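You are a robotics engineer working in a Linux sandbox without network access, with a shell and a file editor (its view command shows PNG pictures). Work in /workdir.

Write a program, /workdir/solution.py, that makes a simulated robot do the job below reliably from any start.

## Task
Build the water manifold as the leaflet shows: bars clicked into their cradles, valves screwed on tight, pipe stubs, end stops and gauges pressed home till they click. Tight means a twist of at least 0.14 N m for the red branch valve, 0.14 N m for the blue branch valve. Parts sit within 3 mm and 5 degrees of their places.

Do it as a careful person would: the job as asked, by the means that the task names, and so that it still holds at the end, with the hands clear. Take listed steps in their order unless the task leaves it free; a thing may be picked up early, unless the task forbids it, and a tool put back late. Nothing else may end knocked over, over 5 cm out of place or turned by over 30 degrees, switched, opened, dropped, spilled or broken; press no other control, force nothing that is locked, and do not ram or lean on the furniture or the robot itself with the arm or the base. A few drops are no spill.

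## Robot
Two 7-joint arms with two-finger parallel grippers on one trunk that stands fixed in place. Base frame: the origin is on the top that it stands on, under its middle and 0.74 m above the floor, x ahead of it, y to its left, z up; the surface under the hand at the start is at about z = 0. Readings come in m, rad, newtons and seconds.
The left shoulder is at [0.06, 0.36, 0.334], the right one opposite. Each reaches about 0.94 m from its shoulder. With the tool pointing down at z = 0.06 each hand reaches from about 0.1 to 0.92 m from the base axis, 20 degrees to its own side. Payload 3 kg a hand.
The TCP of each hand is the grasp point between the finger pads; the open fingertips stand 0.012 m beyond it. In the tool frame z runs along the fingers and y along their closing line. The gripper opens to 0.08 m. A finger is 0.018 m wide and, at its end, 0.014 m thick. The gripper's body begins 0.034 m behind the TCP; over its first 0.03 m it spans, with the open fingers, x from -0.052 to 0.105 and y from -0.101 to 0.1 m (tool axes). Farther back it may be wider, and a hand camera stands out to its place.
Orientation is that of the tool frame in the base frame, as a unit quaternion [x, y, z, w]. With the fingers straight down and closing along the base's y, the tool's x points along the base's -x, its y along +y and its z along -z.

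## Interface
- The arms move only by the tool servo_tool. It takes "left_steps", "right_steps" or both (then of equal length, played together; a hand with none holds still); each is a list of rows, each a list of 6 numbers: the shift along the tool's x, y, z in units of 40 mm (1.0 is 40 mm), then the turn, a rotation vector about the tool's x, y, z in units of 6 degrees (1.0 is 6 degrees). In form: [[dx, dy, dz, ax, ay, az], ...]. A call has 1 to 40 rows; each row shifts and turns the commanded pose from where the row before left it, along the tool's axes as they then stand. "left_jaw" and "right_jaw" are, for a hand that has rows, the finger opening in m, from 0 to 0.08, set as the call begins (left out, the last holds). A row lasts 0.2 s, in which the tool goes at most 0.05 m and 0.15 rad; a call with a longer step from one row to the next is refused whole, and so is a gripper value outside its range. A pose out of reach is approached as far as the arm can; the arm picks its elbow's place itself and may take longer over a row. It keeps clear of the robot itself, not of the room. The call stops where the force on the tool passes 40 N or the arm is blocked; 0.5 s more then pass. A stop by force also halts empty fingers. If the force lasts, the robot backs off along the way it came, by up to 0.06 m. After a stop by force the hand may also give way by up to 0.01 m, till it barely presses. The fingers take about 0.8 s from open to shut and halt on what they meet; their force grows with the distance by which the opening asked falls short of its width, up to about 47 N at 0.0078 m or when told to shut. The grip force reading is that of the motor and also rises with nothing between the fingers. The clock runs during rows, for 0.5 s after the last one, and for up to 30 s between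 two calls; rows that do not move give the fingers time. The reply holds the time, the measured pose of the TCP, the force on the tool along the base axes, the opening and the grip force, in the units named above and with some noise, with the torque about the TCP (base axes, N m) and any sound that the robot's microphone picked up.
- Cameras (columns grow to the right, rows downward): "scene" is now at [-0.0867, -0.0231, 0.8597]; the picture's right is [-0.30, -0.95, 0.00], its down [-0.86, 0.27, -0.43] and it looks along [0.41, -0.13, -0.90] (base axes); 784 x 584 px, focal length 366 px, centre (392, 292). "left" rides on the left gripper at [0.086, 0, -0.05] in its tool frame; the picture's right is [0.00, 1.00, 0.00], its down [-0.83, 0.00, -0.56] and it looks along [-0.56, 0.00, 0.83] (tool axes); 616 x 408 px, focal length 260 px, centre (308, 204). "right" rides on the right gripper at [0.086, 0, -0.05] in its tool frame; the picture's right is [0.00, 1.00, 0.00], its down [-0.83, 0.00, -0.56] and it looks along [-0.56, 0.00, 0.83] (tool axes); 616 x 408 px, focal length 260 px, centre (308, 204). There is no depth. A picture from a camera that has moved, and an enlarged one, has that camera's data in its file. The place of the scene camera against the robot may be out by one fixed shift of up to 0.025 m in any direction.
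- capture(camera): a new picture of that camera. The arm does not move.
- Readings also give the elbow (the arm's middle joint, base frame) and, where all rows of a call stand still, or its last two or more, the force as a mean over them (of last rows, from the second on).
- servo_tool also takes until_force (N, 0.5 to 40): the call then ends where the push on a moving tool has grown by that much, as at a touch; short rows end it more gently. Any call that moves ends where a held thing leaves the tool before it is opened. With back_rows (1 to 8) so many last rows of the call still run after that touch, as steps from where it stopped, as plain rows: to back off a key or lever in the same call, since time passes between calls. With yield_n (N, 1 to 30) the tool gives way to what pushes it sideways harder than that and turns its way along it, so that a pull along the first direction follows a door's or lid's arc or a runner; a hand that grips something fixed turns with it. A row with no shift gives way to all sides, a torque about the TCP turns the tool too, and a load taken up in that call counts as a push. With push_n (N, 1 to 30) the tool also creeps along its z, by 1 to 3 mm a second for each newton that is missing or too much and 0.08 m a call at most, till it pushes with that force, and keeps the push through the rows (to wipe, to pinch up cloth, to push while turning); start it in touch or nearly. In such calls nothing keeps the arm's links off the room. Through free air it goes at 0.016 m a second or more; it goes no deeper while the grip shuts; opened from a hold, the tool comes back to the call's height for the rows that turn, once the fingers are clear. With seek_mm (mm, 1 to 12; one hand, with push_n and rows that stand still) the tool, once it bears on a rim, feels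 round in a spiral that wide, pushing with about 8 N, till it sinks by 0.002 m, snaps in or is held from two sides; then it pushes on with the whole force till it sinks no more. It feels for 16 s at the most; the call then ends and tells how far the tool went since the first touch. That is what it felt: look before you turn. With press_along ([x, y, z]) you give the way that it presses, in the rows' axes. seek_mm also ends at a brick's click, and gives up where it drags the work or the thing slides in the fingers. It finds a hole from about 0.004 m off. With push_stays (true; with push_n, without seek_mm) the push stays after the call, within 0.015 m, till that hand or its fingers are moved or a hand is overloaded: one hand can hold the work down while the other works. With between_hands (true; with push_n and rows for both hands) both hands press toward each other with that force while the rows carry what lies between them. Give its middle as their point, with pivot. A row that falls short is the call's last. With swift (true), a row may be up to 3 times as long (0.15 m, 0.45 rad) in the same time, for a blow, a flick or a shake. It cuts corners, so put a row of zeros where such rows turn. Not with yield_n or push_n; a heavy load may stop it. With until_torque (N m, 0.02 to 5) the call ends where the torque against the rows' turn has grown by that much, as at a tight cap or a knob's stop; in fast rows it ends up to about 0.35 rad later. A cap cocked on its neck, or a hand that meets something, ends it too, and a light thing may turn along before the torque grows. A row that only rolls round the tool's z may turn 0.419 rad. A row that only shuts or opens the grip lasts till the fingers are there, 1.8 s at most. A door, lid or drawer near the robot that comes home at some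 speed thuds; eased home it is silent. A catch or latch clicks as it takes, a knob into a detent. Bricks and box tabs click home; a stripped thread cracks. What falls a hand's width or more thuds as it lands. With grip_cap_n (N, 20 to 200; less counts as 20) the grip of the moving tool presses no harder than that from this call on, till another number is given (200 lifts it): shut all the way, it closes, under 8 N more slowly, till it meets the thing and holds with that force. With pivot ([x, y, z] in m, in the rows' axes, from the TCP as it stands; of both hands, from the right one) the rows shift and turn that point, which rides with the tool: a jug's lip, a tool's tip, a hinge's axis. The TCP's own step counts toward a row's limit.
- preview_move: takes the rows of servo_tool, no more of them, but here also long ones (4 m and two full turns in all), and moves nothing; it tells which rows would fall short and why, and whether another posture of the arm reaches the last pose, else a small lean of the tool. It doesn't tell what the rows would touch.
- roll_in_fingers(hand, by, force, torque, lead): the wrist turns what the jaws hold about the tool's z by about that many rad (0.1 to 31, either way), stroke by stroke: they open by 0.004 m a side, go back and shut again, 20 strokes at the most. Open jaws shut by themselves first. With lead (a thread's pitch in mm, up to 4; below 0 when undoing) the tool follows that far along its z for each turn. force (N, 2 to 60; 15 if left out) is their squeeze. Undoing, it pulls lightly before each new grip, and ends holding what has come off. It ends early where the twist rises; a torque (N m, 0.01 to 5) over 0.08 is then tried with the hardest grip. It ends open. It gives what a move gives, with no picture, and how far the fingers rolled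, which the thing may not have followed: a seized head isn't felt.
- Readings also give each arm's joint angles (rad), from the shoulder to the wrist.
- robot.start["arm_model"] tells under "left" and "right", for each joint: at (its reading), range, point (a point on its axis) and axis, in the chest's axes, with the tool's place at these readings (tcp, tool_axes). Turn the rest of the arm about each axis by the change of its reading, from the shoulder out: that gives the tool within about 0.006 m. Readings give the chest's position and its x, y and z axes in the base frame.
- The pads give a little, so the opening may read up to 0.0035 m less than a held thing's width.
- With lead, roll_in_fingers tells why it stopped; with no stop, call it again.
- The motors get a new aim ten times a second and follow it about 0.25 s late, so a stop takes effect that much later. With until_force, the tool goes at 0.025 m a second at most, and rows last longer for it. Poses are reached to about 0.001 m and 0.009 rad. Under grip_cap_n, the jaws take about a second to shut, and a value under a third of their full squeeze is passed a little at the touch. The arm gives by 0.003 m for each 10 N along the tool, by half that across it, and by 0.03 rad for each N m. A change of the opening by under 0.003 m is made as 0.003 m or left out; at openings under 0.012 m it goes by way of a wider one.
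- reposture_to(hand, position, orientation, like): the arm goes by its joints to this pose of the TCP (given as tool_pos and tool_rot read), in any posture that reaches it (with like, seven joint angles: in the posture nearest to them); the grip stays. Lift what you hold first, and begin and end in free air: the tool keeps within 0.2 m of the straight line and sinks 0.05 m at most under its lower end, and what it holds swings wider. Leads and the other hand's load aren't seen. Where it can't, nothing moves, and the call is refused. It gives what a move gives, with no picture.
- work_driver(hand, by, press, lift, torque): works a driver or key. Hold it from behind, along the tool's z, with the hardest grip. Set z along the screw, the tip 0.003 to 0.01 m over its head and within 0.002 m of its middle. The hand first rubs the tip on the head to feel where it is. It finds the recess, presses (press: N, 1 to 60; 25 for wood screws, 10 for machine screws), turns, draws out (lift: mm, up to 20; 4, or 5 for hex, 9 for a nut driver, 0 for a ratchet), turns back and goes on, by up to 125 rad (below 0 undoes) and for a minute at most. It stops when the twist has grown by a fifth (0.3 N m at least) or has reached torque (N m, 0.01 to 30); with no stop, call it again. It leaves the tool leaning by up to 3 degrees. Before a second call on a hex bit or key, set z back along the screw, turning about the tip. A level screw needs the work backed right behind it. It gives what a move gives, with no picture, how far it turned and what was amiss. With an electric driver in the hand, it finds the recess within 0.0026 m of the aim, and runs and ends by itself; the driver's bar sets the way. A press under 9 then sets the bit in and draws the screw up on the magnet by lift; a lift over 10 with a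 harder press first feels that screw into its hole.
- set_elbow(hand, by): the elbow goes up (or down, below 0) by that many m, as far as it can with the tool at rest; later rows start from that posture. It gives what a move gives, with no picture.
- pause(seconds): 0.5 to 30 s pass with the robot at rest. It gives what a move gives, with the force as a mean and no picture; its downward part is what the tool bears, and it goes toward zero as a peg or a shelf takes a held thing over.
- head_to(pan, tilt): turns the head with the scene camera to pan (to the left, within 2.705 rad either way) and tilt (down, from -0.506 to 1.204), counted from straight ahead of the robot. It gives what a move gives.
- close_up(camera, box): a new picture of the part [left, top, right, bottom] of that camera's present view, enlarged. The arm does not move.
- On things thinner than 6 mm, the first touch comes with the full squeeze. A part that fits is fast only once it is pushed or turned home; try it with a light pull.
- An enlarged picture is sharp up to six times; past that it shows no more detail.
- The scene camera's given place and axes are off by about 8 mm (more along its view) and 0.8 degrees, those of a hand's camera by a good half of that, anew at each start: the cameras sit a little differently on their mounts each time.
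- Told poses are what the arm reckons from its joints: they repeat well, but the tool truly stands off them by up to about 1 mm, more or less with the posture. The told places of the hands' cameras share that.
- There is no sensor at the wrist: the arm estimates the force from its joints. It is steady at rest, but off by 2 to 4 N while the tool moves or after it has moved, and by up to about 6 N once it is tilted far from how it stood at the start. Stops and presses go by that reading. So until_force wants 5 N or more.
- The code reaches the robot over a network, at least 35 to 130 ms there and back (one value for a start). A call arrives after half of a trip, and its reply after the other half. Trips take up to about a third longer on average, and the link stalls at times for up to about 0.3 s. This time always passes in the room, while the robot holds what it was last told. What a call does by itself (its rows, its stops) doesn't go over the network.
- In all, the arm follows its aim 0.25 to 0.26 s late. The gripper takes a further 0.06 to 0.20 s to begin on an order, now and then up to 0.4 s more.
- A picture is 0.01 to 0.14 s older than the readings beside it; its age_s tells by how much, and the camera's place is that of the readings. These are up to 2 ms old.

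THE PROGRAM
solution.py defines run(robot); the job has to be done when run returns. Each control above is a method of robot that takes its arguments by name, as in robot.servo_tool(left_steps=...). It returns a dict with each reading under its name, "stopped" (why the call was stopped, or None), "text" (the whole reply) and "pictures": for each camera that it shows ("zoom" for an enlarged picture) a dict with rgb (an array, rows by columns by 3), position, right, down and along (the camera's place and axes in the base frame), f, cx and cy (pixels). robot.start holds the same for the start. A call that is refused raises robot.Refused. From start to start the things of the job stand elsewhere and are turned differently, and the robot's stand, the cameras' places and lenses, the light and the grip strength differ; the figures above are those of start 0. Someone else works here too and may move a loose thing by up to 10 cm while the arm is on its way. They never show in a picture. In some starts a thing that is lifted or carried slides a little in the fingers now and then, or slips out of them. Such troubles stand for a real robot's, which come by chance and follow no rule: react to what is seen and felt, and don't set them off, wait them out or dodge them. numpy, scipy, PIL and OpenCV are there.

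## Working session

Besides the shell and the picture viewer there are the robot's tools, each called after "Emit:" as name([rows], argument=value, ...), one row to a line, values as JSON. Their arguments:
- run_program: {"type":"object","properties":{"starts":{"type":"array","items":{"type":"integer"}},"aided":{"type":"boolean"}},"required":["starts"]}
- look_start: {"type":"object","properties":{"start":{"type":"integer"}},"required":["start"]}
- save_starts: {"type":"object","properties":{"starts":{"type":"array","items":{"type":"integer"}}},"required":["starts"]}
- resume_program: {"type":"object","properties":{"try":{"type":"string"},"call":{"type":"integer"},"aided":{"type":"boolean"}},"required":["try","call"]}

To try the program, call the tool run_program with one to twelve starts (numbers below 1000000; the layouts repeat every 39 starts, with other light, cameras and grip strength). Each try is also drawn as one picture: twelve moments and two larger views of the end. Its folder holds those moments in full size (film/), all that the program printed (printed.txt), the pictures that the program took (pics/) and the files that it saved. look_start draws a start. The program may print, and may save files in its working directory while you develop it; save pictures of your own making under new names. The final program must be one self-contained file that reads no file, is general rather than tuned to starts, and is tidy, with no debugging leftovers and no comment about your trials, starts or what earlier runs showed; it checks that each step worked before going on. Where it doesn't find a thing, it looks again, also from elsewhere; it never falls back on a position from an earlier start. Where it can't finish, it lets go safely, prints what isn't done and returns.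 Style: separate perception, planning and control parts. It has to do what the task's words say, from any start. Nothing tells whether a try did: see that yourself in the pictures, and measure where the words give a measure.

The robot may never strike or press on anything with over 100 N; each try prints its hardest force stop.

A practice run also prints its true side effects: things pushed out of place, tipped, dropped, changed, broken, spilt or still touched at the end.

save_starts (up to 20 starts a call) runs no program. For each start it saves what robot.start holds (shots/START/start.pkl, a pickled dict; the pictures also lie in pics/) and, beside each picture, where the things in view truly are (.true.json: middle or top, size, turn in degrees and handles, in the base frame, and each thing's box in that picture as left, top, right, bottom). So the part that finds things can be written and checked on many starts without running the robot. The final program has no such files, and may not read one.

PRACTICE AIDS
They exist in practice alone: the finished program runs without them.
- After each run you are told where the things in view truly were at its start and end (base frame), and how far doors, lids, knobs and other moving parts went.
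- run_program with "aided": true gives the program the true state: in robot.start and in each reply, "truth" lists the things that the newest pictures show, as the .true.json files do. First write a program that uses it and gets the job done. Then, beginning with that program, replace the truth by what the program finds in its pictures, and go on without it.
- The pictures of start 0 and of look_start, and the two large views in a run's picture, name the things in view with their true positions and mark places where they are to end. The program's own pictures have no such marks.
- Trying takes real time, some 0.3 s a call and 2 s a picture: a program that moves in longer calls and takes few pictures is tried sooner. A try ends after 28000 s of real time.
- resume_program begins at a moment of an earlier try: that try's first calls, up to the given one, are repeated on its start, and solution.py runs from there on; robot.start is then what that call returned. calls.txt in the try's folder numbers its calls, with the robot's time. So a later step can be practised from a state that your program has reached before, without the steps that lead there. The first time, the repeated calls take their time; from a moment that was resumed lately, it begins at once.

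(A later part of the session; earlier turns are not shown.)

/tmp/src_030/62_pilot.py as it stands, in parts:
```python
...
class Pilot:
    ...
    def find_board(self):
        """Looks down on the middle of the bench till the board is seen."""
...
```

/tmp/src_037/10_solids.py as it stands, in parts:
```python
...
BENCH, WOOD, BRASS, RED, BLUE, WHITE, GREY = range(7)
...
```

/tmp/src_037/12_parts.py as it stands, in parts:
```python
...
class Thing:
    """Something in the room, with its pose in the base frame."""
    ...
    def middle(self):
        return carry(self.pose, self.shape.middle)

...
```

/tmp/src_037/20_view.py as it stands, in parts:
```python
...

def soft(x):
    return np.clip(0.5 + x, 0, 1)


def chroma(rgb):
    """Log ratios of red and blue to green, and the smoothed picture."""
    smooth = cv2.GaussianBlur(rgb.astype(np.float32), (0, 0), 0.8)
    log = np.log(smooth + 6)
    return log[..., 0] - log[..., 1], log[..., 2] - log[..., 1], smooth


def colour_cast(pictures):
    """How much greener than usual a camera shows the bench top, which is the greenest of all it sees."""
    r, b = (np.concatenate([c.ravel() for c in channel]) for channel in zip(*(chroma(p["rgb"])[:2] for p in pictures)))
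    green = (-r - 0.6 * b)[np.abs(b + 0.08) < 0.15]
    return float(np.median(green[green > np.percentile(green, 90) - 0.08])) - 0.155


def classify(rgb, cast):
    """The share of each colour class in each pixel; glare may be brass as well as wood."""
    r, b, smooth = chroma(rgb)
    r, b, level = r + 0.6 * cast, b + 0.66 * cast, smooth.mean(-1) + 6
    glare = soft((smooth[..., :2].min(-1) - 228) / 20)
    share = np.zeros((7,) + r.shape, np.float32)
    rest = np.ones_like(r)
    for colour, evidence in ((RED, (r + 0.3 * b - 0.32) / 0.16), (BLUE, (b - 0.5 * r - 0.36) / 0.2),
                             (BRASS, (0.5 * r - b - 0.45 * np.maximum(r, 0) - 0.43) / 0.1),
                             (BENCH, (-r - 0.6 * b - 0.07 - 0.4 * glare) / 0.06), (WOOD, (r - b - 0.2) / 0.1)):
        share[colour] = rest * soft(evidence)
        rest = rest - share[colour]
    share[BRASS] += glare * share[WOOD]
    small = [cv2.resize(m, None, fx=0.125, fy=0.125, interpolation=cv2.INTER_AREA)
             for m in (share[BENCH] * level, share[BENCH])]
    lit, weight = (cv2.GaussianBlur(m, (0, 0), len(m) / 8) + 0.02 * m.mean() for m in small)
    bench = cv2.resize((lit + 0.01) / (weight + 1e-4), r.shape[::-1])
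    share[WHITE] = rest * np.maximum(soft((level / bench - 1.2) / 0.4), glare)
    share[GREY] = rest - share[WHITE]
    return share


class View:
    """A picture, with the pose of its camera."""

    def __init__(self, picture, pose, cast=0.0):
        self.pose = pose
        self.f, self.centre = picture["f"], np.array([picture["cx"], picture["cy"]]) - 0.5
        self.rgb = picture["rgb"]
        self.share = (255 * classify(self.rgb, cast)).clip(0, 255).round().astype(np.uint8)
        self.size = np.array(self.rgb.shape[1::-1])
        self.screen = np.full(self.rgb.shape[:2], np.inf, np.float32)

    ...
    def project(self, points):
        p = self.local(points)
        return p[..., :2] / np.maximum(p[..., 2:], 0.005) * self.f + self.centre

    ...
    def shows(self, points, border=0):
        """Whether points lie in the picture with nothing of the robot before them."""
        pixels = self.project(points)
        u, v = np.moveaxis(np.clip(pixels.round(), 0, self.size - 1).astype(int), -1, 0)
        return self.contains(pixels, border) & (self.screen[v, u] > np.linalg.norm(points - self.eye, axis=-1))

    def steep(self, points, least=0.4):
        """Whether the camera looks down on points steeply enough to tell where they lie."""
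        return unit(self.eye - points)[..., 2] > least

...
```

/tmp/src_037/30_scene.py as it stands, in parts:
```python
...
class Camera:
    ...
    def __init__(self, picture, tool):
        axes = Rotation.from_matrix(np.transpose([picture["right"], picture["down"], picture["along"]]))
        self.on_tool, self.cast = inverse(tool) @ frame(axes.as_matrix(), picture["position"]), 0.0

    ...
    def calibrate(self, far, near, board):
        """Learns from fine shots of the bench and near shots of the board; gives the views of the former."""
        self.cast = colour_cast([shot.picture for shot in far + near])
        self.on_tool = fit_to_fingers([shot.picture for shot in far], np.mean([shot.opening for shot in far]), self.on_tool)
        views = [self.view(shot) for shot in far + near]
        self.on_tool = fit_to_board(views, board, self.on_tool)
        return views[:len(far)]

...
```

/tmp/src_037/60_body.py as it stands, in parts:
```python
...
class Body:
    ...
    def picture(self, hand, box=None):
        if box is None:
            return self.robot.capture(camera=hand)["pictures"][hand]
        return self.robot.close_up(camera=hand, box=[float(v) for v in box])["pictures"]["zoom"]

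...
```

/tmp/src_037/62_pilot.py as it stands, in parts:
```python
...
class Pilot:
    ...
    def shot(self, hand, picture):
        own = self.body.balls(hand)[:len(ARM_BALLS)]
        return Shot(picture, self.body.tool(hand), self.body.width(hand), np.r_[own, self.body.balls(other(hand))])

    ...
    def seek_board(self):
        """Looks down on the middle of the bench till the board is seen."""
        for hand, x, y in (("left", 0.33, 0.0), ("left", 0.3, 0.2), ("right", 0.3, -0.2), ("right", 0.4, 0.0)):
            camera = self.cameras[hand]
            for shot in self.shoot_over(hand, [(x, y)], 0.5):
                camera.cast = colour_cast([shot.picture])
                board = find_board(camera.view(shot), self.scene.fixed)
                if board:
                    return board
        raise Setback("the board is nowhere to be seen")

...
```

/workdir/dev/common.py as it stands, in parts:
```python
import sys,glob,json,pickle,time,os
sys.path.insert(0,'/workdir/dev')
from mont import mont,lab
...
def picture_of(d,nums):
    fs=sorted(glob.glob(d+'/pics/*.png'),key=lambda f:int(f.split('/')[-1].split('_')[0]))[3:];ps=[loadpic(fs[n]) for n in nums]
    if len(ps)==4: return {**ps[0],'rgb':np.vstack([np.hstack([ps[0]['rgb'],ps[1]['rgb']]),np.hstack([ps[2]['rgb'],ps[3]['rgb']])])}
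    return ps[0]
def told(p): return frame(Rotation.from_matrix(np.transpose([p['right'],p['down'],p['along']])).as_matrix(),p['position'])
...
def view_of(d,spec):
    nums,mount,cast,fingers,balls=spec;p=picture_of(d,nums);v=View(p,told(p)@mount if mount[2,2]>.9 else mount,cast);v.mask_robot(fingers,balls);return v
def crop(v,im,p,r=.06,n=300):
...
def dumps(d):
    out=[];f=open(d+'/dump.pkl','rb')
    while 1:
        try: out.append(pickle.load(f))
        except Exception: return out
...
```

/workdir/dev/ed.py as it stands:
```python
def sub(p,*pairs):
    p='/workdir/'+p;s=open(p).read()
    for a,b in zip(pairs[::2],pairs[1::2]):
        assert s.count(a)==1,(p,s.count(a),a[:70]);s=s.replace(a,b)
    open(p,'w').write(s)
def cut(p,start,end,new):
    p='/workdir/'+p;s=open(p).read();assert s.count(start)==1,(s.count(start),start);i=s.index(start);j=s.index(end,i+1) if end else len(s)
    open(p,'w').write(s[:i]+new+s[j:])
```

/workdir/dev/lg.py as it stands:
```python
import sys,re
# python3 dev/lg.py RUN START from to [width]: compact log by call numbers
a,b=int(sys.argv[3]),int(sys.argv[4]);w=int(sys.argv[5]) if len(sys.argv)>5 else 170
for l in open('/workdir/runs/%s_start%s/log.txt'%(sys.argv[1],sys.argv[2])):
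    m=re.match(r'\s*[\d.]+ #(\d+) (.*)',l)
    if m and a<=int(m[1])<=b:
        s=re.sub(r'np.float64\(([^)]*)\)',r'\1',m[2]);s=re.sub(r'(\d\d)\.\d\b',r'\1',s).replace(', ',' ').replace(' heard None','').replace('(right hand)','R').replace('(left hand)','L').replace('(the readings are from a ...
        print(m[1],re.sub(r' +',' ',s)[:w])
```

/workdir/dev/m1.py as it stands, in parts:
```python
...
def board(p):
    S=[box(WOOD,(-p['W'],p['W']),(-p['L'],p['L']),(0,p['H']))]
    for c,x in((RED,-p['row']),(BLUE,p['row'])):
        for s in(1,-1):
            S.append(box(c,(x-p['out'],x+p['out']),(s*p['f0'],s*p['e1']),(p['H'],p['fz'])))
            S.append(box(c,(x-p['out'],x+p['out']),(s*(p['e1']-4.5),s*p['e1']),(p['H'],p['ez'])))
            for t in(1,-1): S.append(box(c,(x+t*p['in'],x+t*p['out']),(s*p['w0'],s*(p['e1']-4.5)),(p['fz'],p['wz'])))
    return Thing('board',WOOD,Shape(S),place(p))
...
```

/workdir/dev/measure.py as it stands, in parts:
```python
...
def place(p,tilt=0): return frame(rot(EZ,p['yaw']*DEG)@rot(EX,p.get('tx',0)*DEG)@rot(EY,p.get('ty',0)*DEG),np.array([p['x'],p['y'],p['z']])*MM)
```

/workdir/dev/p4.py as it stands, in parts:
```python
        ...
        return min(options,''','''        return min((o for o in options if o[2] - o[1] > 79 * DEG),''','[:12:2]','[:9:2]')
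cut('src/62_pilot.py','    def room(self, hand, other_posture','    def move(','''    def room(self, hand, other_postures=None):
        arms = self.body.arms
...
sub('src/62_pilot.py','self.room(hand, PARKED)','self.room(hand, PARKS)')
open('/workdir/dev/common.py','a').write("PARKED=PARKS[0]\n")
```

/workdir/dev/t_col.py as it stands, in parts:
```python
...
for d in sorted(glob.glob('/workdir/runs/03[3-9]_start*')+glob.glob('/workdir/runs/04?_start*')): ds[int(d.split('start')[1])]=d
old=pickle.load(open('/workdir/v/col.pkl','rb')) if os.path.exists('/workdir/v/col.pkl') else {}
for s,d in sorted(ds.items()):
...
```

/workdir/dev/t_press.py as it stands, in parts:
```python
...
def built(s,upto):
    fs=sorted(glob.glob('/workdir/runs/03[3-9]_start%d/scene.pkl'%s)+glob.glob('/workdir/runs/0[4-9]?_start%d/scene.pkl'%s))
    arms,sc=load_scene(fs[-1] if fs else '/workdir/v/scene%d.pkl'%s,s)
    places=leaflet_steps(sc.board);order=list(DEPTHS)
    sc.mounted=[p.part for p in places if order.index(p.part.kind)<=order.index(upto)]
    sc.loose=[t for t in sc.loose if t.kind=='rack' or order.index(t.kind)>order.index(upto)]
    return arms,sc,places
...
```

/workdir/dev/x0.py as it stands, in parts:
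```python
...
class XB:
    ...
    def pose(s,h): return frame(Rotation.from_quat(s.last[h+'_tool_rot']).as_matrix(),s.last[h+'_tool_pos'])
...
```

```bash
cd /workdir && grep -n "cast\|chroma" src/*.py dev/common.py | grep -v "^src/20_view" ; python3 - <<'EOF'
import sys;sys.path.insert(0,'dev')
from ed import sub,cut
f='src/20_view.py'
cut(f,'def chroma(','    glare = soft','''def chroma(rgb):
    """Log ratios of red and blue to green, and the smoothed picture."""
    smooth = cv2.GaussianBlur(rgb.astype(np.float32), (0, 0), 0.8)
    log = np.log(smooth + 6)
    return log[..., ::2] - log[..., 1:2], smooth


def colour_cast(views, middle):
    """How far off its usual chroma some views show the bench top, which is most of what lies round a place."""
    x, y = np.meshgrid(np.linspace(-0.2, 0.2, 40), np.linspace(-0.42, 0.42, 80))
    points, seen = np.stack([x + middle[0], y + middle[1], 0 * x], -1), []
    for view in views:
        u, v = view.project(points[view.shows(points) & view.steep(points)]).round().astype(int).T
        seen.append(chroma(view.rgb)[0][v, u])
    seen = np.concatenate(seen)
    off = np.linalg.norm(seen - np.median(seen, 0), axis=1)
    return np.median(seen[off <= np.median(off)], 0) - BENCH_CHROMA


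def classify(rgb, cast):
    """The share of each colour class in each pixel; glare may be brass as well as wood."""
    ratios, smooth = chroma(rgb)
    (r, b), level = np.moveaxis(ratios - np.float32(cast), -1, 0), smooth.mean(-1) + 6
''')
sub(f,'def soft(x):','''BENCH_CHROMA = np.array([-0.113, -0.064])  # the grey-green top in white light


def soft(x):''','(WOOD, (r - b - 0.2) / 0.1)','(WOOD, (r - b - 0.17) / 0.1)','def __init__(self, picture, pose, cast=0.0):','def __init__(self, picture, pose, cast):')
f='src/30_scene.py'
sub(f,'picture["position"]), 0.0','picture["position"]), np.zeros(2)',
'''        self.cast = colour_cast([shot.picture for shot in far + near])
''','''        self.cast = colour_cast(map(self.view, far), board.middle)
''')
sub('src/62_pilot.py','camera.cast = colour_cast([shot.picture])','camera.cast = colour_cast([camera.view(shot)], (0.3, 0.0))')
sub('dev/common.py','nums,mount,cast,fingers,balls=spec;p=','nums,mount,cast,fingers,balls=spec;cast=np.array([-.6,-.66])*cast if np.isscalar(cast) else cast;p=')
EOF
sed -n 1,12p src/20_view.py
cat > /tmp/a.py <<'EOF'
import sys;sys.path.insert(0,'/workdir/dev')
from common import *
d='/workdir/runs/037_start47';ims=[]
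for k in range(4):
    p=picture_of(d,list(range(4*k,4*k+4)));cast=colour_cast([View(p,told(p),np.zeros(2))],(.3,0));v=View(p,told(p),cast)
    b=find_board(v,[]);print(cast,b and b.pose[:3,3])
C=pickle.load(open('/workdir/v/col.pkl','rb'))
for s in (13,30,39,14,23,41):
    d=sorted(glob.glob('/workdir/runs/03[3-9]_start%d'%s))[-1];D=pickle.load(open(d+'/dump.pkl','rb'));board=[Thing(*t) for t in D[3] if t[0]=='board'][0]
    casts=[];groups={}
    for spec in D[2]:
        if spec[2] not in casts: casts.append(spec[2])
        groups.setdefault(casts.index(spec[2]),[]).append(spec)
    for c,specs in groups.items():
        V=[view_of(d,x) for x in specs];print(s,c,colour_cast(V,board.middle),[colour_cast([v],(.3,0)) for v in V[:2]],np.median(C[s,c][BENCH],0)[:2]-BENCH_CHROMA)
EOF
python3 /tmp/a.py
```

```text
src/00_head.py:50:    T = np.zeros(np.broadcast_shapes(R.shape[:-2], p.shape[:-1]) + (4, 4))
src/30_scene.py:12:        self.on_tool, self.cast = inverse(tool) @ frame(axes.as_matrix(), picture["position"]), 0.0
src/30_scene.py:15:        view = View(shot.picture, shot.tool @ self.on_tool, self.cast)
src/30_scene.py:22:        self.cast = colour_cast([shot.picture for shot in far + near])
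src/40_kin.py:81:        return np.concatenate([middles, np.broadcast_to(self.ball_radii[:, None], middles[..., :1].shape)], -1)
src/40_kin.py:104:        t7 = np.broadcast_to(last_joint - self.rest[6], (len(poses), np.shape(last_joint)[-1]))
src/62_pilot.py:78:                camera.cast = colour_cast([shot.picture])
dev/common.py:34:        c=Camera.__new__(Camera);c.on_tool=D['on_tool'][h];c.mount=np.eye(4);c.cast=0.;cams[h]=c
dev/common.py:70:    nums,mount,cast,fingers,balls=spec;p=picture_of(d,nums);v=View(p,told(p)@mount if mount[2,2]>.9 else mount,cast);v.mask_robot(fingers,balls);return v


# ======================================================================================
# Perception: pictures
# ======================================================================================

BENCH_CHROMA = np.array([-0.113, -0.064])  # the grey-green top in white light


def soft(x):
    return np.clip(0.5 + x, 0, 1)

[0.008 0.031] None
[0.004 0.031] None
[-0.035  0.054] [ 0.312 -0.244  0.   ]
[-0.033  0.052] [ 0.31  -0.247  0.   ]
13 0 [ 0.025 -0.012] [array([ 0.025, -0.013]), array([ 0.024, -0.011])] [ 0.023 -0.012]
13 1 [ 0.124 -0.047] [array([ 0.125, -0.05 ]), array([ 0.125, -0.05 ])] [ 0.122 -0.047]
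30 0 [-0.062  0.091] [array([-0.06 ,  0.084]), array([-0.058,  0.085])] [-0.062  0.089]
30 1 [-0.05   0.069] [array([-0.047,  0.067]), array([-0.049,  0.068])] [-0.054  0.071]
39 0 [-0.037  0.045] [array([-0.033,  0.038]), array([-0.03 ,  0.039])] [-0.036  0.042]
39 1 [-0.082  0.064] [array([-0.079,  0.061]), array([-0.079,  0.06 ])] [-0.087  0.069]
14 0 [0.063 0.019] [array([0.064, 0.02 ]), array([0.064, 0.021])] [0.062 0.02 ]
14 1 [0.007 0.039] [array([0.006, 0.041]), array([0.008, 0.041])] [0.003 0.038]
23 0 [0.003 0.005] [array([0.005, 0.002]), array([0.005, 0.005])] [0.002 0.003]
23 1 [-0.067  0.018] [array([-0.068,  0.018]), array([-0.065,  0.019])] [-0.071  0.02 ]
41 0 [ 0.055 -0.062] [array([ 0.054, -0.062]), array([ 0.055, -0.062])] [ 0.053 -0.063]
41 1 [ 0.016 -0.034] [array([ 0.016, -0.033]), array([ 0.017, -0.033])] [ 0.014 -0.033]
```

```bash
cd /workdir && python3 dev/lg.py 037 52 1 620 190 | grep -v "hold\|aim\|approach\|took"
```

```text
121 survey 22 missing {} board [315 -249 0.0] [[85 0.9 -48] [86 -2.1 -57]]
146 PLAN blue bar 20s right carry blue bar [180 -509 14] w 28 lean [0.0 0.0] to [475 -828 14] cost 8.3
155  update new [('blue bar' [179 -515 20] 1.0)] gone [('blue bar' [179 -510 14])]
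155 PLAN blue bar 4s right mount blue bar [179 -515 20] w 28 lean [0.0 0.0] to [362 -229 38] cost 7.0
168 REFUSED reposture_to it found no way there; nothing moved
171  POSTURE OFF right [-0.3 0.0 0.7 2.94 -0.01 0.2 -1.16] [0.15 0.0 0.25 2.94 0.0 0.2 -1.17]
193  on: above -0.5 F [-0.8 -1.2 8.1]
193  release at home+ [-0.7 -0.2 -0.5] [-0.0 -0.1 -0.3]
195 PRESS_HOME blue bar 0 1
195  pressing ('left' [0.0 0.0 52] 0.0 0.5)
215 SETBACK left the blue bar is not where it was put w 0.0
216 UNDO blue bar [362 -249 40]
216 LOOK_OVER [362 -249 40]
228 PLAN blue bar 4s left mount blue bar [362 -250 40] w 28 lean [0.0 0.0] to [362 -249 38] cost 2.9
240  servo stopped in row 4 L: touch pos [363 -249 56] F [-0.9 0.8 0.2] w 0.0408
242  servo stopped in row 1 L: touch pos [363 -249 56] F [-0.6 1.1 0.1] w 0.0405
242 SETBACK left something is in the way to the blue bar w 0.0405
243 LOOK_OVER [363 -249 56]
254 PLAN blue bar 5s left mount blue bar [362 -249 40] w 28 lean [0.0 0.0] to [362 -249 38] cost 3.8
266  servo stopped in row 4 L: touch pos [363 -250 56] F [-0.1 -0.1 -0.5] w 0.0408
268  servo stopped in row 1 L: touch pos [363 -250 56] F [0.0 0.1 -0.6] w 0.0408
268 SETBACK left something is in the way to the blue bar w 0.0408
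269 LOOK_OVER [363 -250 56]
281 PLAN blue bar 5s right mount blue bar [362 -250 40] w 28 lean [0.0 0.0] to [362 -229 38] cost 4.7
316  on: above -0.8 F [-0.8 0.4 6.1]
317  release at home+ [-0.9 -0.5 -0.8] [0.1 0.3 0.0]
319 PRESS_HOME blue bar 0 1
319  pressing ('left' [0.0 0.0 52] 0.0 0.5)
340 SETBACK left the blue bar is not where it was put w 0.0
341 UNDO blue bar [362 -249 40]
341 LOOK_OVER [362 -249 40]
353 PLAN red bar 9s right mount red bar [152 87 20] w 28 lean [0.0 0.0] to [268 -250 38] cost 5.6
392  on: above 1.2 F [-1.5 0.5 9.7]
392  release at home+ [-0.0 -0.4 1.2] [0.0 0.0 0.1]
394 PRESS_HOME red bar 0 1
394  pressing ('left' [0.0 0.0 52] 0.0 0.5)
424  servo None heard snap pos [268 -250 72] F [-0.8 1.3 22] w 0.0
424  press True F [-1.0 3.0 24] zero [-0.0 -1.0 -1.0]
425 PLAN red valve 11s left carry red valve [647 101 14] w 24 lean [44 46] to [559 321 60] cost 6.8
445  servo stopped in row 3 L: touch pos [561 322 61] F [0.7 -1.9 -0.2] w 0.0243
449 PLAN red valve 1s left mount red valve [554 317 29] w 24 lean [0.0 0.0] to [268 -330 105] cost 2.8
477  on: above 5.7 F [-2.9 3.1 6.8]
486  release at home+ [-0.9 0.6 5.7] [-0.0 0.1 -0.3]
488  turning ('left' [-160 115] 3.2)
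488 SCREW red valve [268 -330 48]
498  valve 0.77 [-1.0 0.2 5.5] [0.0 0.0 -1.6]
591  valve 0.77 [-1.1 -0.2 0.7] [0.0 0.0 -1.4]
591  screwed True 3.11 FINAL YAW -1.4
591 PLAN red valve 14s left carry red valve [513 -197 14] w 58 lean [0.0 0.0] to [539 319 14] cost 4.6
611  servo e tool passed its limit at 40 N pos [538 319 15] F [0.3 0.0 -1.8] w 0.0578
615 PLAN red valve 7s left carry red valve [539 312 14] w 24 lean [28 62] to [540 319 59] cost 8.7
```

```bash
cd /workdir && ls && wc -l src/*.py && ls runs | tail -30
```

```text
dev
pics
runs
shots
solution.py
src
start0
v
   124 src/00_head.py
    82 src/10_solids.py
   166 src/12_parts.py
   132 src/20_view.py
   204 src/24_fit.py
   291 src/26_find.py
    99 src/30_scene.py
   142 src/40_kin.py
   178 src/42_room.py
    66 src/44_station.py
   133 src/46_grasp.py
   327 src/48_plan.py
   169 src/60_body.py
   140 src/62_pilot.py
   385 src/70_skills.py
   166 src/80_job.py
  2804 total
035_start32
035_start33
035_start36
035_start37
035_start38
035_start6
036_start14
036_start16
036_start19
036_start25
036_start26
036_start31
036_start33
036_start34
036_start35
036_start38
036_start6
036_start9
037_start39
037_start40
037_start41
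037_start42
037_start43
037_start44
037_start46
037_start47
037_start49
037_start50
037_start51
037_start52
```

```bash
cd /workdir && cat src/80_job.py
```

```text
# ======================================================================================
# The job
# ======================================================================================

class Job:
    """Works through the leaflet, and deals with what goes wrong on the way."""

    def __init__(self, robot):
        self.body = Body(robot)
        self.pilot = Pilot(self.body)
        self.scene = self.pilot.scene
        self.planner = Planner(self.body.arms, self.scene, self.body.posture)
        self.fitter = Fitter(self.pilot, self.planner)
        self.places, self.mendings = [], 0

    def carry_out(self, move, place=None):
        """Makes a move, unless the look before it shows that it has to be planned anew."""
        fitter = self.fitter
        try:
            tool = fitter.approach(move)
            if tool is None:
                if move.thing not in self.scene.loose and self.scene.missing():
                    self.planner.shunned.append(move.pick)
                    self.pilot.look_over(move.thing.middle)
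                return
            fitter.take(move, tool)
            if move.way == "mount":
                fitter.mount(place)
            elif move.way == "slide":
                fitter.slide(move)
            else:
                fitter.set_down(move.drop, move.target)
        except Setback as setback:
            self.planner.shunned += [move.drop if fitter.move else move.pick] * (1 + isinstance(setback, OutOfReach))
            self.recover(move.hand, setback)

    def recover(self, hand, setback):
        """Puts back what a hand still holds, gets it clear, and looks how things stand."""
        fitter, where = self.fitter, self.body.tool(hand)[:3, 3]
        if where[2] < 0.25:
            fitter.lift(hand, 0.04)
        if fitter.move and self.body.width(hand) > 5 * MM:
            where = fitter.move.thing.middle
            try:
                fitter.set_down(fitter.move.pick, fitter.move.thing.pose)
            except Setback as new_setback:
                setback = new_setback
                self.let_go()
        fitter.move = None
        if isinstance(setback, Astray):
            where = setback.part.middle
            self.undo(next(place for place in self.places if place.part is setback.part))
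        if self.scene.missing() or not isinstance(setback, OutOfReach):
            self.pilot.look_over(where)

    def undo(self, place):
        """Counts a mounted part among the loose ones again, unless it is screwed on or carries another."""
        place.done = False
        if not place.turns and not any(p.base is place and p.part in self.scene.mounted for p in self.places):
            self.scene.mounted.remove(place.part)
            self.scene.loose.append(Thing(place.part.kind, place.part.colour, place.part.pose))
            place.clicks = 0

    def let_go(self):
        """Lowers a held part onto whatever is under it, and opens the fingers."""
        fitter = self.fitter
        if fitter.move:
            hand = fitter.move.hand
            tool = self.body.tool(hand)
            if self.body.width(hand) > 5 * MM:
                fitter.lower(hand, raised(tool, -fitter.held().points[:, 2].min()))
            fitter.release(PICK_LIFT)

    def fetch(self, place):
        """Gets a part to its place."""
        offsets = iter([(0, 0), (0.06, 0.06), (-0.04, -0.06)])
        for _ in range(14):
            self.mend(place)
            if place.part in self.scene.mounted or (place.base and not place.base.done):
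                return
            move = self.planner.next_move(place)
            if move:
                self.carry_out(move, place)
            elif (offset := next(offsets, None)) is not None:
                self.pilot.look_everywhere(offset)
            else:
                return

    def attempt(self, skill, *arguments):
        try:
            skill(*arguments)
        except Setback as setback:
            self.recover(min(HANDS, key=lambda h: self.body.tool(h)[2, 3]), setback)

    def screw(self, place):
        Screwer(self.fitter, place).screw()

    def press(self, part, clicks):
        """Presses on a mounted part if a click is wanting."""
        if part in self.scene.mounted and self.body.clicks < clicks:
            self.attempt(self.fitter.press_home, part, clicks)

    def mend(self, place):
        """Presses the bars again, that of a place first, where a click is wanting and a thing was heard to spring out."""
        clicks = max(place.clicks, self.clicks_due())
        if self.body.clicks < clicks and self.mendings < 2 * self.body.pops:
            self.mendings += 1
            bars = [p.part for p in self.places if p.done and p.base is None]
            for bar in sorted(bars, key=lambda bar: bar is not place.bar):
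                self.press(bar, clicks)

    def fasten(self, place):
        """Presses a mounted part till it clicks, or screws it tight. A bar that stays loose is to be put on anew."""
        is_valve = place.part.kind == "valve"
        for _ in range(3):
            if not is_valve:
                self.press(place.part, place.clicks)
            self.mend(place)
            if is_valve and place.part in self.scene.mounted and not place.tight and place.turns < 2 * THREAD_TURNS + 1:
                self.attempt(self.screw, place)
        if place.part in self.scene.mounted:
            place.done = place.tight if is_valve else self.body.clicks >= place.clicks
            if not place.done and place.base is None:
                self.undo(place)

    def clicks_due(self):
        return sum(place.done and place.part.kind != "valve" for place in self.places)

    def work(self):
        self.pilot.survey()
        self.places = leaflet_steps(self.scene.board)
        for thing in list(self.planner.hemmed_in(self.places)):
            move = thing in self.scene.loose and self.planner.first_of([(thing, None, 1)])
            if move:
                self.carry_out(move)
        for place in self.places * 2:
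            for _ in range(2):
                if not place.done and (place.base is None or place.base.done):
                    self.fetch(place)
                    self.fasten(place)
        for place in self.places:
            if place.done and place.part.kind in ("bar", "end stop", "gauge"):
                self.press(place.part, self.clicks_due())

    def finish(self):
        """Gets the hands clear, and tells what is left undone."""
        self.let_go()
        for hand in HANDS:
            try:
                self.pilot.park(hand)
            except Setback:
                self.fitter.lift(hand, 0.1)
        undone = [str(place.part) for place in self.places if not place.done]
        undone += ["a part that sprang out is not clicked in again"] * (self.body.clicks < self.clicks_due())
        print("Not done: " + ", ".join(undone) if undone or not self.places else "The manifold is built.")


def run(robot):
    job = Job(robot)
    try:
        job.work()
    except (Setback, robot.Refused) as trouble:
        print(f"The work had to stop: {trouble}")
    job.finish()
```

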